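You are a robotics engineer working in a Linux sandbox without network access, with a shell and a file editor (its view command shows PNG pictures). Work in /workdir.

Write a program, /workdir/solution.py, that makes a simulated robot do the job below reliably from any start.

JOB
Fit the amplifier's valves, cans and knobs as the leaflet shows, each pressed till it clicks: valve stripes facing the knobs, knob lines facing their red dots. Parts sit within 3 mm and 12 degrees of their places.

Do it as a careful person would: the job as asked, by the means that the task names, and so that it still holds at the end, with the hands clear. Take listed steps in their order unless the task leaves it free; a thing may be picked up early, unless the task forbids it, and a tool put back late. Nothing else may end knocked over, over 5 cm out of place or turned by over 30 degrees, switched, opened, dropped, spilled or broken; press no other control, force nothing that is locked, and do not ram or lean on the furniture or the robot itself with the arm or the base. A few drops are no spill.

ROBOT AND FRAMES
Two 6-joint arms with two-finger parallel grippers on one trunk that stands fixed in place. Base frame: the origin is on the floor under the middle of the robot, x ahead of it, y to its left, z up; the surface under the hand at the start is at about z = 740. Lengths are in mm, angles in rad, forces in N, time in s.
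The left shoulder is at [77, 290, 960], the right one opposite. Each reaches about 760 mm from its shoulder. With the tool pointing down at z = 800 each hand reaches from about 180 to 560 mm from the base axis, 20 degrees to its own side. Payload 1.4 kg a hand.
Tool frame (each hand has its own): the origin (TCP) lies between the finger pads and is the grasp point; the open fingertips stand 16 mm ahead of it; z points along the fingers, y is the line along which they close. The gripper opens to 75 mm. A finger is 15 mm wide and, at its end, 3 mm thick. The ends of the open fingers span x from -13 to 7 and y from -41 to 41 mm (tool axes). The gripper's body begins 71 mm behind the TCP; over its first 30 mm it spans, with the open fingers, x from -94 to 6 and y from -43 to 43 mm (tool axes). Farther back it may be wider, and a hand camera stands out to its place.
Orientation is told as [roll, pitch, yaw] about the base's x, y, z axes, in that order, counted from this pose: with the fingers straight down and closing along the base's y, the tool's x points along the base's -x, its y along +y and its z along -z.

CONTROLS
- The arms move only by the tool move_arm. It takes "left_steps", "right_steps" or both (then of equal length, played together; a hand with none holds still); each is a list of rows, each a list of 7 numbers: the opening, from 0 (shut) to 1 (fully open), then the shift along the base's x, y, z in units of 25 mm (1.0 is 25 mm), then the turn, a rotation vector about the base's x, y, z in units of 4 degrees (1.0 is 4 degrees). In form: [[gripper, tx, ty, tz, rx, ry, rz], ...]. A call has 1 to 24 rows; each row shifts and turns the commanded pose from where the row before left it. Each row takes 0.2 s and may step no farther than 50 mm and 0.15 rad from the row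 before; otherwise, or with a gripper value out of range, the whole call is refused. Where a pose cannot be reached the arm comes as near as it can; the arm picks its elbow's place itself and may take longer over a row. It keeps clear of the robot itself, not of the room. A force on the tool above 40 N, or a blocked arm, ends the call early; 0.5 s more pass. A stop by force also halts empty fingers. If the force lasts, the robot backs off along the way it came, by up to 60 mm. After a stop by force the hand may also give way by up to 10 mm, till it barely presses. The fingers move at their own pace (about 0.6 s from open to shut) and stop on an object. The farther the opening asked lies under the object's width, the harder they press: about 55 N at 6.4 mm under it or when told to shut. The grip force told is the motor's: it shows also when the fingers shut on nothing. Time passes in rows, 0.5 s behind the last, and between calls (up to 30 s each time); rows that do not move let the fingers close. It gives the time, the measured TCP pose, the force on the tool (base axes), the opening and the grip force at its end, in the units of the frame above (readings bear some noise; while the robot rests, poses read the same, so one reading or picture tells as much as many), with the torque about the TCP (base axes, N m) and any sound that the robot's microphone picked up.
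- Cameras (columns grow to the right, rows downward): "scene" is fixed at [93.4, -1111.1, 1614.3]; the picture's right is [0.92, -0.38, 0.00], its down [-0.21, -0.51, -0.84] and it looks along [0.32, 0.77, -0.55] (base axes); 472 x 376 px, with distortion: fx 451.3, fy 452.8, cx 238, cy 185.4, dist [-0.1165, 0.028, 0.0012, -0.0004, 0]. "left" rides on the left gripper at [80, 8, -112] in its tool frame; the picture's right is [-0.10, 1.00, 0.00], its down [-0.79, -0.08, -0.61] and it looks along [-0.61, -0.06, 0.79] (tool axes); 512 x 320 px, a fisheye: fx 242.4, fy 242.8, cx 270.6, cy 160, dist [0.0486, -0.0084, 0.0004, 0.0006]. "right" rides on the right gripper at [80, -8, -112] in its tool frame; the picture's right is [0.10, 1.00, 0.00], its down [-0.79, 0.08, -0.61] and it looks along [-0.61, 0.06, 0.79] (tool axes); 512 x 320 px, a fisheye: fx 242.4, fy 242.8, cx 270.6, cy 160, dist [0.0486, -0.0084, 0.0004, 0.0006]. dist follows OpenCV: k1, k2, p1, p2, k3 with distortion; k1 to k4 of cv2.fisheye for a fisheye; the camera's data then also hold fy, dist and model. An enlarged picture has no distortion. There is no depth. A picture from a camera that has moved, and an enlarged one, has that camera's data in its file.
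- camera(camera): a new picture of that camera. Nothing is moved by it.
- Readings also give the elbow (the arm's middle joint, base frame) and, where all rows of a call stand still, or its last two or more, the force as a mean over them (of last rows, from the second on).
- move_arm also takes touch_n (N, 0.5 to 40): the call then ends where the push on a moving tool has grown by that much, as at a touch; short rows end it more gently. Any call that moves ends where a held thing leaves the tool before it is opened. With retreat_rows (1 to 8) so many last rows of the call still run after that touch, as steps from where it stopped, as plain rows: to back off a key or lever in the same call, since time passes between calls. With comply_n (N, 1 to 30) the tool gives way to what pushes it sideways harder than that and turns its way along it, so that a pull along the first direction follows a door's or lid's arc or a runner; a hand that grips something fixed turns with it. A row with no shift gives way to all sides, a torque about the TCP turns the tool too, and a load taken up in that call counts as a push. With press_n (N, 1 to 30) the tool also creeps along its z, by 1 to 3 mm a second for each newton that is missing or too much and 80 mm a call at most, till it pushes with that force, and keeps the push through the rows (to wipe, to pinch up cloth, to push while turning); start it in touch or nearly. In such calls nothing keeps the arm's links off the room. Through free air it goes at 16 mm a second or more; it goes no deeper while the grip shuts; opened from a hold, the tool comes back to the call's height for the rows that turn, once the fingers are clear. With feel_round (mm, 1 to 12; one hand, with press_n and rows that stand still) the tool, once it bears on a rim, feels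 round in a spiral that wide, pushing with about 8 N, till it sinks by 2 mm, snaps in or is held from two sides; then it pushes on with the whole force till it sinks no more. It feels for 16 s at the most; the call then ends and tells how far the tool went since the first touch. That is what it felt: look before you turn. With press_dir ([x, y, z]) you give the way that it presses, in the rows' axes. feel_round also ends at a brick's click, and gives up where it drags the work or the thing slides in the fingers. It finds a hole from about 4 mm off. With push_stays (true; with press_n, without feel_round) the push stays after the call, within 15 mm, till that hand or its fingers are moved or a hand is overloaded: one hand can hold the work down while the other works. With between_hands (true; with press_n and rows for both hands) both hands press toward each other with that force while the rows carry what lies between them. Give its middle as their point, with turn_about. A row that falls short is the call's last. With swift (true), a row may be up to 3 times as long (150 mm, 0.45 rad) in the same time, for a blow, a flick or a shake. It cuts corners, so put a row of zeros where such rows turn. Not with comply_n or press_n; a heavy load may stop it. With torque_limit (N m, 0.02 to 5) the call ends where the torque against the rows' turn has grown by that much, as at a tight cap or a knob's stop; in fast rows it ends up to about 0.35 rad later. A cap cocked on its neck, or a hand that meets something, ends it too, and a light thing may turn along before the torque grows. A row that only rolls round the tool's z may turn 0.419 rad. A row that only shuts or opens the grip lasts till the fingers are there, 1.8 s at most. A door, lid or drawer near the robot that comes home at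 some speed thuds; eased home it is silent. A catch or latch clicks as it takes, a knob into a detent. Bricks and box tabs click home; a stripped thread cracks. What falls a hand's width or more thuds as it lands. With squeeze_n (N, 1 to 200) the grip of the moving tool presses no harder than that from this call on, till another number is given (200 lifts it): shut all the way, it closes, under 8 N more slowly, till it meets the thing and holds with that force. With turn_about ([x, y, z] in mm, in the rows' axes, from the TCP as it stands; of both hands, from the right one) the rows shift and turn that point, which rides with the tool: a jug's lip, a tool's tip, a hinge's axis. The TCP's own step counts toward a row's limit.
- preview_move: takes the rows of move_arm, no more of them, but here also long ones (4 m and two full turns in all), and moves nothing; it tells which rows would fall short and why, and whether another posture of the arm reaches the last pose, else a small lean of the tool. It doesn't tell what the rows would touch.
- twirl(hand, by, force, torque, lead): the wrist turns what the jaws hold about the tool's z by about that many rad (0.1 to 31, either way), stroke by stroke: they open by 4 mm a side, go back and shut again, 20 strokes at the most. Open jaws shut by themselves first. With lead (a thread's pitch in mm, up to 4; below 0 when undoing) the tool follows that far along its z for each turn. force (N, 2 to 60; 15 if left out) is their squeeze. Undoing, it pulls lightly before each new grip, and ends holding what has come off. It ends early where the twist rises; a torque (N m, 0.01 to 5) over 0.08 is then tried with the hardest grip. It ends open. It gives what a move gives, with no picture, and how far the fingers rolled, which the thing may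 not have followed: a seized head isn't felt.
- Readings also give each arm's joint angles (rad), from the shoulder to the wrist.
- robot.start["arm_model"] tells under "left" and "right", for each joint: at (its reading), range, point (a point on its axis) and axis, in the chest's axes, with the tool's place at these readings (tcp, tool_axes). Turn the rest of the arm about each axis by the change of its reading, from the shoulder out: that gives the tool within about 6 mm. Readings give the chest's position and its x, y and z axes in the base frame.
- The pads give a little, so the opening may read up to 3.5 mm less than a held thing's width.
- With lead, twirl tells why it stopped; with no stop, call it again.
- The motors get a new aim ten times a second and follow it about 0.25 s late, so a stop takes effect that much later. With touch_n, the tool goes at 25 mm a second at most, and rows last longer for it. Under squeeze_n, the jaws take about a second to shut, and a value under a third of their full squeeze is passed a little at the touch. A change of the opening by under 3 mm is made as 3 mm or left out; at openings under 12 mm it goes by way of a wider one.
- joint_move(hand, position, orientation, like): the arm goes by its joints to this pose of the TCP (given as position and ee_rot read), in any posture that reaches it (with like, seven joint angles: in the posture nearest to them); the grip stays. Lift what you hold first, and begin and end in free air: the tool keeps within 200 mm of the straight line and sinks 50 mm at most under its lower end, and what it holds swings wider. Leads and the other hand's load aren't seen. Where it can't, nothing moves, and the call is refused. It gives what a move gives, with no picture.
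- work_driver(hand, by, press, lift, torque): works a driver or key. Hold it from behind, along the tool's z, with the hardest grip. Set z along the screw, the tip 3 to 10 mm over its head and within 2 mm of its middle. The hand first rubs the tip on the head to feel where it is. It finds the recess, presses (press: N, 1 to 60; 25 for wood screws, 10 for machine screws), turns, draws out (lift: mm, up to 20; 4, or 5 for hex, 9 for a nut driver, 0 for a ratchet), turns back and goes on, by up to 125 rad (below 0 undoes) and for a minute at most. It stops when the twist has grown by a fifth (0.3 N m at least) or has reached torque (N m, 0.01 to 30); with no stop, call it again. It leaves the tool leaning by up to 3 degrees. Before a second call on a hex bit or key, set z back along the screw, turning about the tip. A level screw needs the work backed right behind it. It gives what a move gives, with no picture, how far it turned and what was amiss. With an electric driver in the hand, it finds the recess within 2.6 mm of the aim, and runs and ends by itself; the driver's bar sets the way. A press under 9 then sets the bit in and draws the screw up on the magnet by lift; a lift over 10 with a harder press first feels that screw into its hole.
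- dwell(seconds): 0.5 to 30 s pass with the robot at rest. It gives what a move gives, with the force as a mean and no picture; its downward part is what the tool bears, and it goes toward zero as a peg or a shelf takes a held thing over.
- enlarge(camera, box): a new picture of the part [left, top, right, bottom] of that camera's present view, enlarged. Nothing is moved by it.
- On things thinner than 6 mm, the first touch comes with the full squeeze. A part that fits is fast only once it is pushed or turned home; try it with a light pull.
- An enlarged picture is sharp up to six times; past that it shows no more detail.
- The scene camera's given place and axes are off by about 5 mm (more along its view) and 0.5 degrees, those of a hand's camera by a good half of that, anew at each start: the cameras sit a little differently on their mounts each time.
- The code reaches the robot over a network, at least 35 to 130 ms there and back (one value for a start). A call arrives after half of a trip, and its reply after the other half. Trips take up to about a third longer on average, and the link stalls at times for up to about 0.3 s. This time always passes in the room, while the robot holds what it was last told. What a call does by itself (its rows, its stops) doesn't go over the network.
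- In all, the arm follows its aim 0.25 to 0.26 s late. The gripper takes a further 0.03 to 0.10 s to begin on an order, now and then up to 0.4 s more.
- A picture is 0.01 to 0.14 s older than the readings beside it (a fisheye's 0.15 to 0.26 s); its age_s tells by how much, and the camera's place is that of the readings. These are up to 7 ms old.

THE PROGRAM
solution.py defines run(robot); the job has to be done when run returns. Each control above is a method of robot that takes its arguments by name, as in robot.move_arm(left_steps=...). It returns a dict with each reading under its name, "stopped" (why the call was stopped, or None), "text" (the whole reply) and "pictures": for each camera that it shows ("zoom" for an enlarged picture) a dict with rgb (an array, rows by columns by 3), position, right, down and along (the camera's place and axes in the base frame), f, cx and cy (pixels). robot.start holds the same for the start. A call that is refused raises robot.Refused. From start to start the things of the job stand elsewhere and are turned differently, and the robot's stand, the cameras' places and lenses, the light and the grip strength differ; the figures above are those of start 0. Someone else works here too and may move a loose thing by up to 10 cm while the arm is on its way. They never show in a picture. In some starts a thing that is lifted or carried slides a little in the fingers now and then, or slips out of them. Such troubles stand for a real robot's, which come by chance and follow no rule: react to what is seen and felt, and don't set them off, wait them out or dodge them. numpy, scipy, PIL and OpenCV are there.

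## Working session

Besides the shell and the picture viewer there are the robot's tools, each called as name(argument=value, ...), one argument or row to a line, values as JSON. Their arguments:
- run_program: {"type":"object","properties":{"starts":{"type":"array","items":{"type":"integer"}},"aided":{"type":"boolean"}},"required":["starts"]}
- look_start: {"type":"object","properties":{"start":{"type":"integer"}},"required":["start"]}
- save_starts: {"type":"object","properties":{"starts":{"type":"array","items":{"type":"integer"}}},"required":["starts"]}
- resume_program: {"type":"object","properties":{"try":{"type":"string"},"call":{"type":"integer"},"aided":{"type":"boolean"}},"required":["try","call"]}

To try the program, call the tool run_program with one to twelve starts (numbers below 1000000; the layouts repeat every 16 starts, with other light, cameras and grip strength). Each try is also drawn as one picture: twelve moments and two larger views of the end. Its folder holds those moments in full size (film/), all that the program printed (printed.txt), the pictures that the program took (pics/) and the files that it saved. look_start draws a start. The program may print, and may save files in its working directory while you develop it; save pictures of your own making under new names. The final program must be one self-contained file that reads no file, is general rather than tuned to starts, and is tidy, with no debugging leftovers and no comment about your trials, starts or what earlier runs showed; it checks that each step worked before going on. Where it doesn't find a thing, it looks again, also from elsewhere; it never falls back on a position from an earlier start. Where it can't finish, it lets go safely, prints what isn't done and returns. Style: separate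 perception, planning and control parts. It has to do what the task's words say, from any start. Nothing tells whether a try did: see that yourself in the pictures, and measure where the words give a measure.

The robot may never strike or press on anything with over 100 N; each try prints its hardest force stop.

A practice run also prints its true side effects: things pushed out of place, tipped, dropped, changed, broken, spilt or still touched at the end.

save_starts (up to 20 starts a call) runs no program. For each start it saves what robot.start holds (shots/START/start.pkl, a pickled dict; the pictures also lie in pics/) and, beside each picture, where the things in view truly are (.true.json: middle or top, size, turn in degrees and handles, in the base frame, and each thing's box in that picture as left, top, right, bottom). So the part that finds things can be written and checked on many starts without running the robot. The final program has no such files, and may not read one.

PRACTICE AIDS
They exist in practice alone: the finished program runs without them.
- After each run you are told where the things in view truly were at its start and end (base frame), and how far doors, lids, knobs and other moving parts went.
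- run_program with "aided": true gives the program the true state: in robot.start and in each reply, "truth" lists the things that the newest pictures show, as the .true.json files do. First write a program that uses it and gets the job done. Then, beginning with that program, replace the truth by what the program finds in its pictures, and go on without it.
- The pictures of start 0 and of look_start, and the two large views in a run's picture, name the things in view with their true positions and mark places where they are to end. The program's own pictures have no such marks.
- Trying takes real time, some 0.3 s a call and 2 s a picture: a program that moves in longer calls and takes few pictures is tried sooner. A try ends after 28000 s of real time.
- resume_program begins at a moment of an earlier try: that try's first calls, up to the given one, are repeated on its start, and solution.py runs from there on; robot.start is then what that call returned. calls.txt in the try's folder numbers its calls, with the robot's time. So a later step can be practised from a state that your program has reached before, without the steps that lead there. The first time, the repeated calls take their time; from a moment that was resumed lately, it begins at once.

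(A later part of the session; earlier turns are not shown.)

```bash
cd /workdir; cat src/c_amplifier.py
```

```text
# ======================================================================================
# Perception: pictures, the amplifier's plate, and calibration of the arms on it
# ======================================================================================

class View:
    """A pinhole picture and the camera's pose."""

    def __init__(self, picture, camera):
        self.rgb = picture["rgb"]
        self.f = picture["f"]
        self.centre = np.array([picture["cx"], picture["cy"]], float)
        self.camera = camera
        self.size = np.array(self.rgb.shape[1::-1])
        self.slack = 0.8    # how far (mm) things may show from where this pose puts them
        self.balls = None   # centres and radii of balls that cover the robot
        self.on_plate = False  # whether the plate's dots have placed it
        self.labels = None  # the segmenter's chances, one plane for each label

    def move_to(self, camera):
        """Takes a better pose for the camera; the robot stays where it shows."""
        self.balls = apply(camera @ inverse(self.camera), self.balls[0]), self.balls[1]
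        self.camera = camera

    def chance(self, label, pixels):
        """The segmenter's chance of a label at each pixel."""
        plane = self.labels[label]
        return sample(plane, (pixels + 0.5) * np.array(plane.shape[::-1]) / self.size - 0.5) / np.float32(255)

    def scale(self, points):
        """Pixels to the millimetre at points."""
        return self.f / np.maximum((points - self.camera[:3, 3]) @ self.camera[:3, 2], 20)

    def project(self, points, camera=None):
        camera = self.camera if camera is None else camera
        v = (np.asarray(points, float) - camera[:3, 3]) @ camera[:3, :3]
        return v[..., :2] / np.maximum(v[..., 2:], 1e-3) * self.f + self.centre

    def inside(self, pixels, border=1):
        return np.all((pixels >= border) & (pixels <= self.size - 1 - border), -1)

    def rays(self, pixels):
        v = (np.asarray(pixels, float) - self.centre) / self.f
        return unit(np.concatenate([v, np.ones_like(v[..., :1])], -1) @ self.camera[:3, :3].T)

    def at_height(self, pixels, z):
        rays = self.rays(pixels)
        return self.camera[:3, 3] + rays * (z - self.camera[2, 3]) / rays[..., 2:]


def sample(image, pixels, mode=cv2.INTER_LINEAR):
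    """The image's values at an array of pixel positions."""
    flat = np.clip(pixels, -1e4, 1e4).reshape(-1, 2).astype(np.float32)
    spare = 256 - len(flat) % 256
    grid = np.pad(flat, ((0, spare), (0, 0))).reshape(-1, 256, 2)
    values = cv2.remap(image, grid, None, mode, borderMode=cv2.BORDER_REPLICATE)
    return values.reshape((-1,) + image.shape[2:])[:len(flat)].reshape(pixels.shape[:-1] + image.shape[2:])


def plane_grid(xs, ys, z=0.0):
    x, y = np.meshgrid(xs, ys)
    return np.stack([x, y, np.full(x.shape, float(z))], -1)


def parabola_peak(before, at, after):
    return (before - after) / np.minimum(2 * (before - 2 * at + after), -1e-9)


def plate_dots():
    """Centres and radii of the sockets' pin holes and the dials' dots, in the amplifier's frame."""
    dots = [(x + 8.78 * np.cos(a), y + 8.78 * np.sin(a), 0, 1.4)
            for x, y in SOCKETS for a in np.radians(np.arange(22.5, 360, 45))]
    dots += [(x - r * np.sin(k * 30 * DEG), y + r * np.cos(k * 30 * DEG), 0, 0.7 if k else 1.7)
             for x, y, r in DIALS for k in range(-4, 5)]
    return np.array(dots)[:, :3], np.array(dots)[:, 3]


DOTS, DOT_RADII = plate_dots()


def match_dots(view, camera, window):
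    """Indices and pixels of the dots seen within `window` mm of where the camera expects them."""
    scale = 5
    green = view.rgb[..., 1].astype(np.float32)
    found, pixels = [], []
    for i, (dot, radius) in enumerate(zip(DOTS, DOT_RADII)):
        half = int((radius + 1.3) * scale)
        span = np.arange(-half - int(window * scale), half + int(window * scale) + 1) / scale
        grid = view.project(dot + plane_grid(span, span), camera)
        if not view.inside(grid[::len(span) - 1, ::len(span) - 1]).all():
            continue
        patch = sample(green, grid, cv2.INTER_CUBIC)
        ring = np.hypot(*np.mgrid[-half:half + 1, -half:half + 1]) > radius * scale
        template = cv2.GaussianBlur(ring.astype(np.float32), (0, 0), 0.4 * scale)
        score = cv2.matchTemplate(patch, template, cv2.TM_CCOEFF_NORMED)
        _, best, _, (u, v) = cv2.minMaxLoc(score)
        core = patch[v:v + 2 * half + 1, u:u + 2 * half + 1]
        if best < 0.75 or min(u, v) == 0 or max(u, v) == len(score) - 1 \
                or core[half, half] > 0.9 * np.median(core[ring]) - 3:
            continue
        peak = np.array([u + parabola_peak(*score[v, u - 1:u + 2]),
                         v + parabola_peak(*score[v - 1:v + 2, u])])
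        found.append(i)
        pixels.append(view.project(dot + np.append((peak - (len(score) - 1) / 2) / scale, 0), camera))
    return np.array(found, int), np.array(pixels).reshape(-1, 2)


def fit_camera(view, points, pixels, start, prior, spread, noise):
    """The camera pose that puts the points on the pixels, its information matrix and the misses."""
    def misses(x):
        return (view.project(points, nudged(start, x)) - pixels) / noise

    x, steps = np.zeros(6), np.repeat([1e-3, 1e-5], 3)
    for softness in (20, 10, 5, 3, 2, 2, 2):
        e = misses(x)
        J = np.stack([(misses(x + d) - e).ravel() / d.sum() for d in np.diag(steps)], 1)
        w = np.repeat(1 / (1 + np.sum(e**2, 1) / softness**2), 2)
        information = J.T @ (J * w[:, None])
        pull = difference(prior, nudged(start, x)) / spread**2
        x -= np.linalg.solve(information + np.diag(spread**-2), J.T @ (w * e.ravel()) + pull)
    return nudged(start, x), information, np.linalg.norm(misses(x), axis=1) * noise


@dataclass
class PlateFix:
    """Where a camera is in the amplifier's frame, by the dots that it sees."""
    camera: np.ndarray
    information: np.ndarray
    dots: np.ndarray


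def track_plate(view, guess, spread):
    """Refines a camera pose (amplifier's frame) that is within about 2 mm on the plate."""
    camera = guess
    for window in (2.6, 1.8, 1.0):
        found, pixels = match_dots(view, camera, window)
        if len(found) < 5:
            return None
        camera, information, miss = fit_camera(view, DOTS[found], pixels, camera, guess, spread, 0.15)
    good = found[miss < 0.5]
    return PlateFix(camera, information, good) if len(good) >= max(5, 0.6 * len(found)) else None


def plate_anchors(view):
    """Places at the plate's height that look like empty sockets (kind 0) or red dots (kind 1)."""
    grid = plane_grid(np.arange(180, 800, 0.8), np.arange(-400, 400, 0.8), PLATE_Z)
    pixels = view.project(grid)
    flat = np.log(sample(view.rgb, pixels).astype(np.float32) + 8)
    seen = view.inside(pixels, 4)
    radius = np.hypot(*np.mgrid[-21:22, -21:22]) * 0.8
    socket = np.select([radius < 4.3, radius < 7.4, radius < 10.2, radius < 13.6, radius < 16],
                       [0.0, 1.0, 0.65, 1.0, 0.4], 0.8).astype(np.float32)
    like_socket = cv2.matchTemplate(np.pad(np.exp(flat[..., 1]), 21, "edge"),
                                    cv2.GaussianBlur(socket, (0, 0), 1), cv2.TM_CCOEFF_NORMED)
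    red = flat[..., 0] - flat[..., 1]
    like_dot = cv2.GaussianBlur(red, (0, 0), 1) - ndimage.grey_opening(cv2.GaussianBlur(red, (0, 0), 1), 9)
    like_dot *= cv2.GaussianBlur(flat[..., 1], (0, 0), 5) > np.percentile(flat[..., 1][seen], 50)
    anchors = []
    for kind, (score, least) in enumerate(((like_socket, 0.45), (like_dot, 0.15))):
        peaks = seen & (score > least) & (score == ndimage.maximum_filter(score, 15))
        order = np.argsort(-score[peaks])[:12]
        anchors += [(kind, complex(x, y)) for x, y, _ in grid[peaks][order]]
    return anchors


def search_plate(view, spread):
    """Finds the plate anywhere in a view whose pose is only roughly known."""
    model = [(0, complex(x, y)) for x, y in SOCKETS] + [(1, complex(x, y + r)) for x, y, r in DIALS]
    anchors = plate_anchors(view)
    guesses = {}
    for (ka, a), (kb, b) in itertools.combinations(anchors, 2):
        for (km, m), (kn, n) in itertools.permutations(model, 2):
            factor = (b - a) / (n - m)
            if (ka, kb) != (km, kn) or not 0.82 < abs(factor) < 1.2:
                continue
            pairs = [(p, c) for kp, p in model for kc, c in anchors
                     if kp == kc and abs(a + (p - m) * factor - c) < 3 + 0.07 * min(abs(p - m), abs(p - n))]
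            guesses[frozenset(pairs)] = (len(pairs) - 3 * abs(np.log(abs(factor))), pairs, a - m * factor, factor)
    for _, pairs, origin, factor in sorted(guesses.values(), key=lambda g: -g[0])[:6]:
        prior = inverse(pose(turn(2, np.angle(factor)), (origin.real, origin.imag, PLATE_Z))) @ view.camera
        points = np.array([(p.real, p.imag, 0) for p, _ in pairs])
        pixels = view.project([(c.real, c.imag, PLATE_Z) for _, c in pairs])
        camera = fit_camera(view, points, pixels, prior, prior, spread, 1.0)[0]
        fix = track_plate(view, camera, spread)
        if fix and len(fix.dots) >= 12:
            return fix
    return None


class Calibration:
    """How each arm and camera differs from its readings, learnt from views of the plate.

    An arm's terms: joint offsets, base shift and turn, camera shift and turn, and the play of its first joint.
    """
    EXPECTED = np.concatenate([np.array([0, 0.2, 0, 0, 0, 0]) * DEG, [0, 0, -1.7], np.array([0, -0.97, 0]) * DEG,
                               [0, 0, 1.2], np.array([0, 0, 0, -0.12]) * DEG])
    SPREAD = np.concatenate([np.array([0.5, 0.3, 0.35, 2.6, 2.0, 2.6]) * DEG, [7, 4, 2], np.array([0.15, 0.35, 0.3]) * DEG,
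                             [2, 2.3, 3.2], np.array([0.22, 0.22, 0.22, 0.04]) * DEG])
    SCATTER = np.array([0.35, 0.35, 0.3, 0.07 * DEG, 0.07 * DEG, 0.07 * DEG])

    def __init__(self):
        self.terms = {hand: self.EXPECTED.copy() for hand in HANDS}
        self.sightings = {hand: [] for hand in HANDS}
        self.places = []

    @property
    def amplifier(self):
        return self.amplifier_pose(self.places[-1])

    @staticmethod
    def amplifier_pose(place):
        return pose(turn(2, place[..., 2]), place * [1, 1, 0] + PLATE_Z * UP)

    def base(self, hand, terms):
        R = rotation(terms[9:12])
        return pose(R, SHOULDERS[hand] - R @ SHOULDERS[hand] + terms[6:9])

    def joint_error(self, hand, q, lag=0.0, terms=None):
        terms = self.terms[hand] if terms is None else terms
        return terms[:6] + sag(hand, q) + terms[18] * np.tanh(lag / (0.12 * DEG)) * np.eye(6)[0]

    def tool(self, hand, q, lag=0.0, terms=None):
        """The tool's true pose at the joint readings q."""
        terms = self.terms[hand] if terms is None else terms
        return self.base(hand, terms) @ forward(hand, q + self.joint_error(hand, q, lag, terms))

    def mount(self, hand, terms=None):
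        return nudged(camera_mount(hand), (self.terms[hand] if terms is None else terms)[12:18])

    def camera(self, view):
        """A view's camera pose by the readings that came with it."""
        return self.tool(view.hand, view.q, view.lag) @ self.mount(view.hand)

    def joints(self, hand, T):
        """The joint readings that put the tool truly at T, and their margin to the limits."""
        true, margin = backward(hand, inverse(self.base(hand, self.terms[hand])) @ T)
        q = true - self.joint_error(hand, true)
        return q, np.minimum(np.minimum(q - JOINT_LOW, JOINT_HIGH - q).min(-1), margin + 0.02)

    def spread(self, hand):
        """How far a camera may be from where this calibration expects it."""
        if len(self.sightings[hand]) < 3:
            return np.array([15, 15, 15, 4 * DEG, 4 * DEG, 4 * DEG])
        return self.SCATTER * (6 if len(self.sightings[hand]) < 6 else 2)

    def new_place(self, T):
        self.places.append(np.array([T[0, 3], T[1, 3], np.arctan2(T[1, 0], T[0, 0])]))

    def add(self, hand, q, lag, fix):
        covariance = np.linalg.inv(fix.information + 1e-6 * np.eye(6)) + np.diag(self.SCATTER**2)
        weight = np.linalg.cholesky(np.linalg.inv(covariance)).T
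        self.sightings[hand].append((q, lag, fix.camera, weight, len(self.places) - 1))

    def solve(self):
        data = {hand: [np.array(column) for column in zip(*self.sightings[hand][:8] + self.sightings[hand][8:][-50:])]
                for hand in HANDS}
        count = len(self.EXPECTED)

        def unpack(x):
            terms = self.EXPECTED + x[:2 * count].reshape(2, count) * self.SPREAD
            return dict(zip(HANDS, terms)), x[2 * count:].reshape(-1, 3) * [1, 1, 0.01]

        def misses(x):
            terms, places = unpack(x)
            out = [x[:2 * count]]
            for hand in HANDS:
                if data[hand]:
                    q, lag, seen, weight, place = data[hand]
                    expected = self.tool(hand, q, lag, terms[hand]) @ self.mount(hand, terms[hand])
                    e = (weight @ difference(self.amplifier_pose(places[place]) @ seen, expected)[..., None])[..., 0]
                    out.append((e / (1 + np.sum(e**2, 1, keepdims=True) / 30) ** 0.25).ravel())
            return np.concatenate(out)

        start = np.concatenate([(self.terms[hand] - self.EXPECTED) / self.SPREAD for hand in HANDS]
                               + [place / [1, 1, 0.01] for place in self.places])
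        self.terms, places = unpack(least_squares(misses, start, max_nfev=12, ftol=1e-4).x)
        self.places = list(places)
```

```bash
cd /workdir; cat src/d_parts.py src/d_scene.py
```

```text
# ======================================================================================
# Perception: segmenting pictures, and finding the parts, boards and leaflet in them
# ======================================================================================

class Segmenter:
    """A small U-Net that labels each pixel; its weights are at the end of this file."""
    LAYERS = ((3, 12, 24), (3, 24, 24), (1, 96, 32), (3, 32, 32), (1, 128, 32), (3, 32, 32), (1, 128, 32),
              (3, 32, 32), (3, 32, 32), (3, 32, 32), (3, 32, 24), (3, 24, 24), (1, 24, 13))
    COLOURS = np.float32([[0.4, 3, 1.5], [0.4, -3, 1.5], [0.4, 0, -3]])
    BEST_SCALE = 2.2  # pixels to the millimetre

    def __init__(self):
        stream = io.BytesIO(lzma.decompress(base64.b85decode("".join(WEIGHTS.split()))))
        self.layers = []
        for size, inputs, outputs in self.LAYERS:
            step, bias = np.frombuffer(stream.read(4 * outputs), "<f2").astype(np.float32).reshape(2, -1)
            weights = np.frombuffer(stream.read(size * size * inputs * outputs), np.int8)
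            self.layers.append((weights.reshape(size, size * inputs, outputs) * step, bias))

    def layer(self, index, x, floor=0.0):
        weights, out = self.layers[index]
        size, (rows, columns, _) = len(weights), x.shape
        x = np.pad(x, ((size // 2,) * 2, (size // 2,) * 2, (0, 0)))
        x = np.concatenate([x[:, k:k + columns] for k in range(size)], -1)
        for k in range(size):
            out = out + x[k:k + rows] @ weights[k]
        return np.maximum(out, floor)

    def __call__(self, rgb, scale):
        def halved(x):
            return np.concatenate([x[i::2, j::2] for i in (0, 1) for j in (0, 1)], -1)

        def doubled(x):
            return cv2.resize(x, None, fx=2, fy=2, interpolation=cv2.INTER_LINEAR)

        size = [16 * max(4, round(n * min(1, self.BEST_SCALE / scale) / 16)) for n in rgb.shape[1::-1]]
        x = (np.log(cv2.resize(rgb, size, interpolation=cv2.INTER_AREA) + np.float32(12)) - 4.5) @ self.COLOURS
        levels = []
        for index in (0, 2, 4, 6):
            x = self.layer(index, halved(x))
            x = x + self.layer(index + 1, x)
            levels.append(x)
        x = levels[2] + doubled(x + self.layer(8, x))
        x = levels[1] + doubled(x + self.layer(9, x))
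        x = levels[0] + doubled(self.layer(10, x))
        odds = np.exp(np.minimum(self.layer(12, x + self.layer(11, x), -60), 60))
        odds[..., :TOP] /= odds[..., :TOP].sum(-1, keepdims=True)
        odds[..., TOP:] /= 1 + odds[..., TOP:]
        return np.ascontiguousarray(np.moveaxis(np.uint8(255 * odds + 0.5), -1, 0))


def hidden(eyes, points, solids, balls):
    """Whether the sight line from each eye to each point is cut by a solid or a ball."""
    eyes, points = np.broadcast_arrays(eyes, points)
    length = np.linalg.norm(eyes - points, axis=-1)
    back = (eyes - points) / length[..., None]

    def passes(centres, radii):
        ahead = back @ centres.T - np.sum(back * points, -1, keepdims=True)
        along = np.clip(ahead, 0, length[..., None])
        square = np.sum(points**2, -1, keepdims=True) + np.sum(centres**2, -1) - 2 * points @ centres.T
        return (square - 2 * along * ahead + along**2 < radii**2) & (along < length[..., None] - 45)

    cut = np.zeros(length.shape, bool) if balls is None else passes(balls[0], balls[1] + 1).any(-1)
    for solid in solids:
        near = passes(solid.pose[None, :3, 3], np.linalg.norm(solid.half))[..., 0] & ~cut
        if near.any():
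            steps = np.minimum(np.arange(4, 240, 5), length[near, None])
            cut[near] = solid.distance(points[near, None] + back[near, None] * steps[..., None]).min(-1) < 0
    return cut


def in_sight(view, points, solids):
    """Whether each point is in the picture with nothing known before it."""
    seen = view.inside(view.project(points), 3)
    seen[seen] = ~hidden(view.camera[:3, 3], points[seen], solids, view.balls)
    return seen


CIRCLE = turn(2, np.arange(360) * DEG)[:, :, 0]


def lathe(profile, step=5):
    profile = np.array(profile, float)
    return (profile[:, 0, None, None] * CIRCLE[::step] + profile[:, 1, None, None] * UP).reshape(-1, 3)


def outlines_of(kind):
    """The convex shapes that a part shows: points, label, and the side a flat one is seen from."""
    shapes = [(lathe(profile), label, 0) for profile, label in zip(kind.pieces, (kind.label, GLASS))]
    shapes.append((lathe(kind.pieces[0][:1]), BOTTOM, -1))
    return shapes if kind.is_valve else shapes + [(lathe(kind.pieces[0][-1:]), TOP, 1)]


BOARD_OUTLINE = [(np.vstack([10 * CIRCLE[::30] + (x, y, z) for x in (-55, 55) for y in (-90, 90) for z in (-18, 0)]), BOARD, 0)]
SHEET = apply(leaflet_sheet(np.eye(4)), plane_grid(np.linspace(-210, 210, 15), np.linspace(-148, 148, 11))[..., [0, 2, 1]]).reshape(-1, 3)


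def hull_points(view, T, points, spacing):
    """Evenly spaced points on the outline of a convex body, and their outward normals in the picture."""
    points = points[apply(inverse(view.camera) @ T, points)[:, 2] > 25]
    if len(points) < 12:
        return np.zeros((0, 3)), np.zeros((0, 2))
    pixels = view.project(apply(T, points))
    ring = cv2.convexHull(pixels.astype(np.float32), returnPoints=False)[:, 0]
    ring = np.append(ring, ring[0])
    along = np.concatenate([[0], np.cumsum(np.linalg.norm(np.diff(points[ring], axis=0), axis=1))])
    marks = np.arange(spacing / 2, along[-1], spacing)
    side = np.searchsorted(along, marks) - 1
    tangent = unit(pixels[ring[side + 1]] - pixels[ring[side]])
    return np.stack([np.interp(marks, along, column) for column in points[ring].T], 1), tangent[:, ::-1] * [1, -1]


def fit_outlines(outlines, T, views, solids, prior, reaches=(9, 6, 4, 3, 2, 2, 1.5, 1.5), spacing=2.0):
    """The pose near T at which a thing's outlines lie best on the edges of their labels.

    prior(T) gives weighted misses of what else is known about the pose. Each view may
    shift by about its own slack.
    """
    steps = np.array([1e-2] * 3 + [1e-4] * 3)
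    shifts, across = np.zeros((len(views), 2)), np.linspace(-1, 1, 13)
    for stage, reach in enumerate(reaches):
        if stage % 2 == 0:
            lines = []
            for v, view in enumerate(views):
                eye = apply(inverse(T), view.camera[:3, 3])
                for cloud, label, side in outlines:
                    if side == 0 or side * unit(eye - cloud.mean(0))[2] > 0.2:
                        points, normals = hull_points(view, T, cloud, spacing)
                        seen = in_sight(view, apply(T, points), solids)
                        lines += [(v, label, points[seen], normals[seen])] * bool(seen.any())
        near = np.array([T] + [nudged(T, step) for step in np.diag(steps)])
        misses = np.array([prior(moved) for moved in near])
        J = (misses[1:] - misses[0]).T / steps
        slack = np.repeat([view.slack for view in views], 2) ** -2.0
        H = np.diag(np.concatenate([[1e-3] * 3 + [1] * 3, slack]))
        H[:6, :6] += J.T @ J
        b = np.concatenate([-J.T @ misses[0], -slack * shifts.ravel()])
        for v, label, points, normals in lines:
            view, world = views[v], apply(near, points)
            scale, pixels = view.scale(world[0]), view.project(world)
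            out = normals * scale[:, None]
            chance = view.chance(label, (pixels[0] + shifts[v] * scale[:, None])[:, None] + out[:, None] * reach * across[:, None])
            offset = (chance[:, 1:] + chance[:, :-1]).mean(1) * reach - reach
            weight = chance[:, :2].mean(1) * (1 - chance[:, -2:].mean(1)) / (1 + (2 * offset / reach)**2)
            weight *= 1 / (reach**2 / 9 + (1.2 / scale)**2) / (2 if label in (TOP, BOTTOM) else 1)
            J = np.zeros((len(points), len(b)))
            J[:, :6] = np.sum((pixels[1:] - pixels[0]) * normals, -1).T / steps / scale[:, None]
            J[:, 6 + 2 * v:8 + 2 * v] = normals
            H, b = H + J.T @ (J * weight[:, None]), b + J.T @ (weight * offset)
        x = np.linalg.solve(H, b)
        T, shifts = nudged(T, x[:6]), shifts + x[6:].reshape(-1, 2)
    return T


def near_pose(kind, T, shift, tilt):
    """A prior that keeps a part near a pose, and keeps its roll."""
    about = pose(p=kind.middle)
    return lambda moved: difference(T @ about, moved @ about) / [shift, shift, shift, tilt, tilt, 1e-3]


def level_at(z):
    """A prior that keeps a thing level at a height."""
    return lambda T: np.array([(T[2, 3] - z) / 0.3, T[2, 0] / 1e-3, T[2, 1] / 1e-3])


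@functools.cache
def surface_of(kind):
    """Points on a part with their normals, and whether each is glass, top and bottom."""
    rows = []
    for piece, profile in enumerate(kind.pieces):
        heights = np.arange(profile[0, 1] + 2, profile[-1, 1] - 1, 4 if kind.top < 20 else 7)
        for radius, height in zip(np.interp(heights, profile[:, 1], profile[:, 0]), heights):
            rows += [(*(radius - 1) * out[:2], height, *out, piece, 0, 0) for out in CIRCLE[::30]]
    for (radius, height), side in ((kind.pieces[0][0], -1), (kind.pieces[-1][-1], 1)):
        shares = (0.85,) if kind.is_valve else (0.35, 0.6, 0.8)
        rows += [(*point, 0, 0, side, 0, side > 0, side < 0) for share in shares * bool(radius)
                 for point in lathe([(radius * share, height)], 40)]
    return np.array(rows, float)


def agreement(kind, poses, views, solids, roughly=False):
    """How well (0 to 1) the labels show a part at each pose, and how many views' worth of it was in sight."""
    surface = surface_of(kind)
    glass, top, bottom = surface[:, 6:].T
    points = apply(poses, surface[:, :3])
    normals = surface[:, 3:6] @ np.swapaxes(poses[:, :3, :3], 1, 2)
    total, sight = np.zeros(len(poses)), np.zeros(len(poses))
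    for view in views:
        pixels = view.project(points)
        weight = np.maximum(np.sum(unit(view.camera[:3, 3] - points) * normals, -1), 0)
        weight /= weight.sum(1, keepdims=True) + 1e-6
        if roughly:
            weight *= view.inside(pixels) * in_sight(view, points.mean((0, 1))[None], solids)
        else:
            weight *= in_sight(view, points, solids)
        if not weight.any():
            continue
        chance = view.chance(kind.label, pixels)
        if kind.is_valve:
            chance = chance * (1 - 0.8 * glass) + view.chance(GLASS, pixels) * (0.6 + 0.4 * glass)
        else:
            chance *= 1 - 0.4 * np.abs(view.chance(TOP, pixels) - top) - 0.4 * np.abs(view.chance(BOTTOM, pixels) - bottom)
        total, sight = total + np.sum(weight * chance, 1), sight + weight.sum(1)
    return total / (sight + 0.02), sight


def flipped(kind, T):
    return T @ pose(np.diag([1.0, -1, -1]), 2 * kind.middle)


def levelled(kind, T):
    """T made exactly upright or upside down if it is so within what a fit can tell."""
    axis = T[:3, 2]
    if abs(axis[2]) < np.cos((15 if kind.top < 20 else 5) * DEG):
        return T
    middle = apply(T, kind.middle)
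    return along_axis(np.sign(axis[2]) * UP, middle, T[:3, 0]) @ pose(p=-kind.middle)


def refit(kind, T, views, solids):
    """A loose part's pose fitted from near T, its agreement, and how much of it was in sight."""
    T = fit_outlines(outlines_of(kind), T, views, solids, near_pose(kind, T, 30, 1))
    scores, sight = agreement(kind, np.array([T, flipped(kind, T)]), views, solids)
    if not kind.is_valve and scores[1] > scores[0] + 0.01:
        T = fit_outlines(outlines_of(kind), flipped(kind, T), views, solids, near_pose(kind, flipped(kind, T), 30, 1))
        scores = scores[1:]
    return levelled(kind, T), scores[0], sight[0]


def fit_held(kind, T, tool, views, solids, play):
    """The pose of a part between the pads of a tool, where it may have slid by `play` mm from T,
    its agreement, and how much of it was in sight."""
    if play > 3:
        grip = tool @ pose(p=PAD)
        pitch, x, z = (a.ravel() for a in np.meshgrid(*[np.arange(-2, 3)] * 3))
        slides = pose(turn(1, pitch * 1.5 * play * DEG), np.stack([x, 0 * x, z], 1) * 0.7 * play)
        guesses = grip @ slides @ inverse(grip) @ T
        T = guesses[np.argmax(agreement(kind, guesses, views, solids)[0] - 0.006 * (pitch**2 + x**2 + z**2))]
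    near = near_pose(kind, T, play, 0.025 * play)

    def prior(moved):
        part = inverse(tool) @ moved
        return np.concatenate([near(moved), [apply(part, kind.middle)[1] / 1.5, part[1, 2] / 0.04]])

    T = fit_outlines(outlines_of(kind), T, views, solids, prior, (6, 4, 3, 2, 1.5, 1.5, 1.5, 1.5))
    score, sight = agreement(kind, T[None], views, solids)
    return T, score[0], sight[0]


def votes(views, labels, points):
    """For each label, the share of views that show it at each point; and how many views see each point."""
    total, count = np.zeros((len(labels),) + points.shape[:-1], np.float32), np.zeros(points.shape[:-1], np.float32)
    for view in views:
        blind = np.zeros(view.size[::-1], np.uint8)
        centres, radii = view.balls
        for pixel, radius, depth in zip(view.project(centres), radii, apply(inverse(view.camera), centres)[:, 2]):
            if depth > radius + 8:
                cv2.circle(blind, [int(p) for p in pixel], int(1.1 * radius * view.f / depth), 1, -1)
        pixels = view.project(points)
        seen = view.inside(pixels) & (view.scale(points) > 0.55)
        seen[seen] = sample(blind, pixels[seen], cv2.INTER_NEAREST) == 0
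        count += seen
        for row, label in zip(total, labels):
            row[seen] += view.chance(label, pixels[seen])
    return total / (count + 0.7), count


def all_axes(count=300):
    heights = np.linspace(-1, 1, count)
    return unit(CIRCLE[np.arange(count) * 137 % 360] * np.sqrt(1 - heights**2)[:, None] + heights[:, None] * UP)


def detect_parts(kinds, views, low, high, solids, taken):
    """Parts that the views show between two corners of the table besides those taken, the surest first."""
    cells = np.stack(np.meshgrid(*map(np.arange, (*low, 744), (*high, 870), (6.0,) * 3), indexing="ij"), -1)
    found = []
    for kind, share in zip(kinds, votes(views, [kind.label for kind in kinds], cells)[0]):
        share = ndimage.gaussian_filter(share**2, 2.0 if kind is CAN else 1.0)
        peaks = (share > 0.04) & (share == ndimage.maximum_filter(share, 5))
        centres = cells[peaks][np.argsort(-share[peaks])]
        for solid in (solid for part in taken for solid in part_solids(part.kind, part.pose)):
            centres = centres[solid.distance(centres) > 3]
        for centre in centres[:len(kind.places) + 2]:
            guesses = along_axis(all_axes(), centre) @ pose(p=-kind.pieces[0][-1, 1] / 2 * UP)
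            scores = agreement(kind, guesses, views, solids, roughly=True)[0]
            best = guesses[np.argmax(scores)]
            second = guesses[np.argmax(scores * (np.abs(guesses[:, :3, 2] @ best[:3, 2]) < 0.7))]
            T, score, sight = max((refit(kind, T, views, solids) for T in (best, second)), key=lambda fit: fit[1])
            if score > 0.55 and sight > 1.3 and TABLE_Z + 3 < apply(T, kind.middle)[2] < 880:
                found.append((Part(kind, T), score * sight / (sight + 0.3)))
    parts = []
    for part, _ in sorted(found, key=lambda pair: -pair[1]):
        if not any(overlap(part, other) for other in taken + parts):
            parts.append(part)
    return parts


def overlap(a, b):
    """Whether two parts would stand in the same place."""
    core = apply(a.pose, np.linspace(0.2, 0.8, 5)[:, None] * 2 * a.kind.middle)
    return min(solid.distance(core).min() for solid in part_solids(b.kind, b.pose)) < 4


def detect_boards(views, solids):
    cells = plane_grid(np.arange(200, 900, 6.0), np.arange(-650, 650, 6.0), BOARD_Z)
    share = votes(views, [BOARD], cells)[0][0]
    offsets = plane_grid(np.arange(-20, 21) * 6.0, np.arange(-20, 21) * 6.0)
    angles = np.arange(0, 180, 6) * DEG
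    shapes = [np.all(np.abs(offsets @ turn(2, angle))[..., :2] < (65, 100), -1) for angle in angles]
    boards = []
    for _ in range(2):
        scores = np.array([cv2.filter2D(share, -1, np.float32(shape / shape.sum())) for shape in shapes])
        k, row, column = np.unravel_index(np.argmax(scores), scores.shape)
        if scores.max() > 0.3:
            boards.append(fit_board(pose(turn(2, angles[k]), cells[row, column]), views, solids))
            share[board_solid(boards[-1]).distance(cells) < 12] = 0
    return boards


def fit_board(T, views, solids, doubt=30.0):
    def prior(moved):
        return np.concatenate([level_at(BOARD_Z)(moved), difference(T, moved)[[0, 1, 5]] * [1, 1, 100] / doubt])

    return fit_outlines(BOARD_OUTLINE, T, views, solids, prior, (12, 8, 6, 4, 3, 3), 8)


def detect_leaflet(views, solids):
    cells = np.stack(np.meshgrid(np.arange(560, 1060, 10.0), np.arange(-600, 600, 10.0), np.arange(745, 1010, 10.0),
                                 indexing="ij"), -1)
    share, count = votes(views, [LEAFLET], cells)
    evidence = (share[0] - 0.35) * (count > 0)
    x, y, yaw = np.meshgrid(np.arange(690, 940, 10), np.arange(-380, 380, 20), np.arange(-120, -59, 5) * DEG)
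    guesses = pose(turn(2, yaw.ravel()), np.stack([x.ravel(), y.ravel(), np.full(x.size, TABLE_Z)], 1))
    index = (apply(guesses, SHEET) - cells[0, 0, 0]) / 10
    scores = ndimage.map_coordinates(evidence, np.moveaxis(index, -1, 0), order=0).mean(1)
    if scores.max() < 0.1:
        return None
    return fit_outlines([(SHEET, LEAFLET, 0)], guesses[np.argmax(scores)], views, solids, level_at(TABLE_Z),
                        (30, 22, 16, 12, 10, 10), 12)


def mark_patches(kind):
    """Rows of points round a part that its mark would cross, and their normals."""
    if kind.is_valve:
        heights = np.linspace(3, kind.pieces[0][-1, 1] - 2, 6)
        return 15.4 * CIRCLE + heights[:, None, None] * UP, CIRCLE
    radii = np.linspace(0.5, 0.88, 6) * kind.width / 2
    return radii[:, None, None] * CIRCLE + kind.top * UP, np.tile(UP, (360, 1))


def read_mark(part, views, solids):
    """Updates the odds of where a part's mark is, and rolls its pose to the likeliest place."""
    if part.kind.facing is None:
        return
    points, normals = mark_patches(part.kind)
    points, normals = apply(part.pose, points), normals @ part.pose[:3, :3].T
    total, watched = np.zeros(360), np.zeros(360)
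    for view in views:
        pixels = view.project(points)
        weight = face_on(view.camera[:3, 3], points, normals) * in_sight(view, points, solids)
        weight *= np.maximum(view.chance(part.kind.label, pixels), view.chance(MARK, pixels))
        weight *= min(view.scale(part.middle) / 1.6, 1)**2
        total, watched = total + np.mean(weight * view.chance(MARK, pixels), 0), watched + weight.mean(0)
    profile = total / (watched + 0.15)
    peak = np.argmax(ndimage.gaussian_filter1d(profile, 4, mode="wrap"))
    if profile[peak] > 0.4:
        around = peak + np.arange(-20, 21)
        angle = np.average(around, weights=profile[around % 360]**2)
        whole = watched[around[8:-8] % 360].min() > 0.12
        odds = np.exp(-0.5 * (wrapped((np.arange(360) - angle) * DEG) / DEG / (2 if whole else 5.5))**2)
        odds *= 1 if whole else part.odds + 1e-4
    else:
        odds = (part.odds + 1e-5) * np.exp(-4 * ndimage.uniform_filter1d(np.minimum(watched - 4 * total, 1.5), 12, mode="wrap"))
    peak = np.argmax(ndimage.gaussian_filter1d(odds, 3, mode="wrap"))
    part.pose, part.odds = part.pose @ pose(turn(2, peak * DEG)), np.roll(odds / odds.sum(), -peak)


def face_on(eyes, points, normals):
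    """How squarely (0 to 1) each eye sees each patch of a surface."""
    return np.clip(2.5 * np.sum(unit(eyes - points) * normals, -1) - 0.4, 0, 1)
class Scene:
    """What is known of the things on the table, kept up to date from views."""
    TABLE = ((250, -620), (860, 620))
    ANY_PARTS = box(np.eye(4), (250, -700, 700), (900, 700, 865))
    ANY_LEAFLET = box(np.eye(4), (650, -450, 700), (950, 450, 1010))

    def __init__(self):
        self.calibration, self.segmenter = Calibration(), Segmenter()
        self.boards, self.leaflet = [], None
        self.loose = []
        self.fitted = []    # kind and place of each part that is home
        self.explored = False

    def home(self, kind, place):
        return seat(kind, place, self.calibration.amplifier)

    def open_places(self, kind):
        return [place for place in kind.places if (kind, place) not in self.fitted]

    def loose_parts(self, kind):
        return [part for part in self.loose if part.kind is kind]

    def fixtures(self):
        """The solids of all that is known and is no loose part."""
        solids = [board_solid(T) for T in self.boards]
        solids += [leaflet_solid(self.leaflet)] if self.leaflet is not None else []
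        solids += amplifier_solids(self.calibration.amplifier) if self.calibration.places else []
        return solids + [solid for kind, place in self.fitted for solid in part_solids(kind, self.home(kind, place))]

    def solids(self, without=None):
        return self.fixtures() + [solid for part in self.loose if part is not without
                                  for solid in part_solids(part.kind, part.pose)]

    def obstacles(self, without=None):
        """The known solids, and wherever else something may stand."""
        return self.solids(without) + [self.ANY_PARTS] * (not self.explored) + [self.ANY_LEAFLET] * (self.leaflet is None)

    def fix_on_plate(self, view, search=False):
        """Places a view by the plate's dots and learns from it; tells whether it shows them."""
        calibration, fix = self.calibration, None
        spread, trusted = calibration.spread(view.hand), len(calibration.sightings[view.hand]) >= 3
        if trusted:
            fix = track_plate(view, inverse(calibration.amplifier) @ view.camera, spread)
        if fix is None and search:
            fix = search_plate(view, spread)
            found = None if fix is None else view.camera @ inverse(fix.camera)
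            if fix and (not calibration.places or trusted and np.any(distance(found, calibration.amplifier) > np.array([8, 0.04]))):
                calibration.new_place(found)
        if fix is None:
            return False
        if len(fix.dots) >= 12:
            calibration.add(view.hand, view.q, view.lag, fix)
            calibration.solve()
        view.move_to(calibration.amplifier @ fix.camera)
        view.slack = 0.2 if len(fix.dots) >= 12 else 0.4
        return True

    def map(self, views):
        """Finds the boards, the leaflet and the loose parts in views of the whole table."""
        amplifier = amplifier_solids(self.calibration.amplifier)
        if not self.explored:
            self.boards = detect_boards(views, amplifier)
        if self.leaflet is None:
            self.leaflet = detect_leaflet(views, amplifier)
        self.revise(views, *self.TABLE)
        self.explored = True

    def revise(self, views, low, high):
        """Brings the loose parts between two corners of the table up to date."""
        confirmed, unseen = [], []
        for part in self.loose:
            solids = self.solids(part)
            if np.any(part.middle[:2] < low) or np.any(part.middle[:2] > high) \
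                    or agreement(part.kind, part.pose[None], views, solids)[1] < 1.2:
                unseen.append(part)
                continue
            T, score, _ = refit(part.kind, part.pose, views, solids)
            if score > 0.55 and not any(overlap(Part(part.kind, T), other) for other in confirmed):
                if T[:3, 2] @ part.pose[:3, 2] < 0.9 or np.linalg.norm(apply(T, part.kind.middle) - part.middle) > 6:
                    part.may_have_rolled(180)
                part.pose = T
                confirmed.append(part)
        taken = confirmed + [Part(kind, self.home(kind, place)) for kind, place in self.fitted]
        wanted = [kind for kind in KINDS if sum(part.kind is kind for part in taken) < len(kind.places)]
        found = detect_parts(wanted, views, low, high, self.fixtures(), taken)
        unseen = [part for part in unseen if not any(overlap(part, other) for other in confirmed + found)]
        self.loose = confirmed + found + unseen
        for part in confirmed + found:
            read_mark(part, views, self.solids(part))

    def revise_near(self, views, point, reach=110):
        for k, T in enumerate(self.boards):
            if board_solid(T).distance(point) < reach:
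                others = [solid for solid in self.solids() if solid.round or solid.half[2] > 10]
                self.boards[k] = fit_board(T, views, others, 1.5)
        self.revise(views, point[:2] - reach, point[:2] + reach)

    def least_seen(self, views, side):
        """The place on one side of the table that most needs another view, and how well it is seen."""
        cells = plane_grid(np.arange(330, 790, 30.0), side * np.arange(0, 540, 30.0), 765)
        solids = self.fixtures()
        seen = sum((in_sight(view, cells, solids) * np.minimum(view.scale(cells), 1)**2 for view in views), 0 * cells[..., 0])
        covered = np.min([solid.distance(cells) for solid in solids if solid.half[2] > 20], 0) < 25
        need = ndimage.gaussian_filter(np.exp(-seen) * ~covered, 2)
        k = np.unravel_index(np.argmax(need), need.shape)
        return cells[k], -np.log(need[k] + 1e-9)
```

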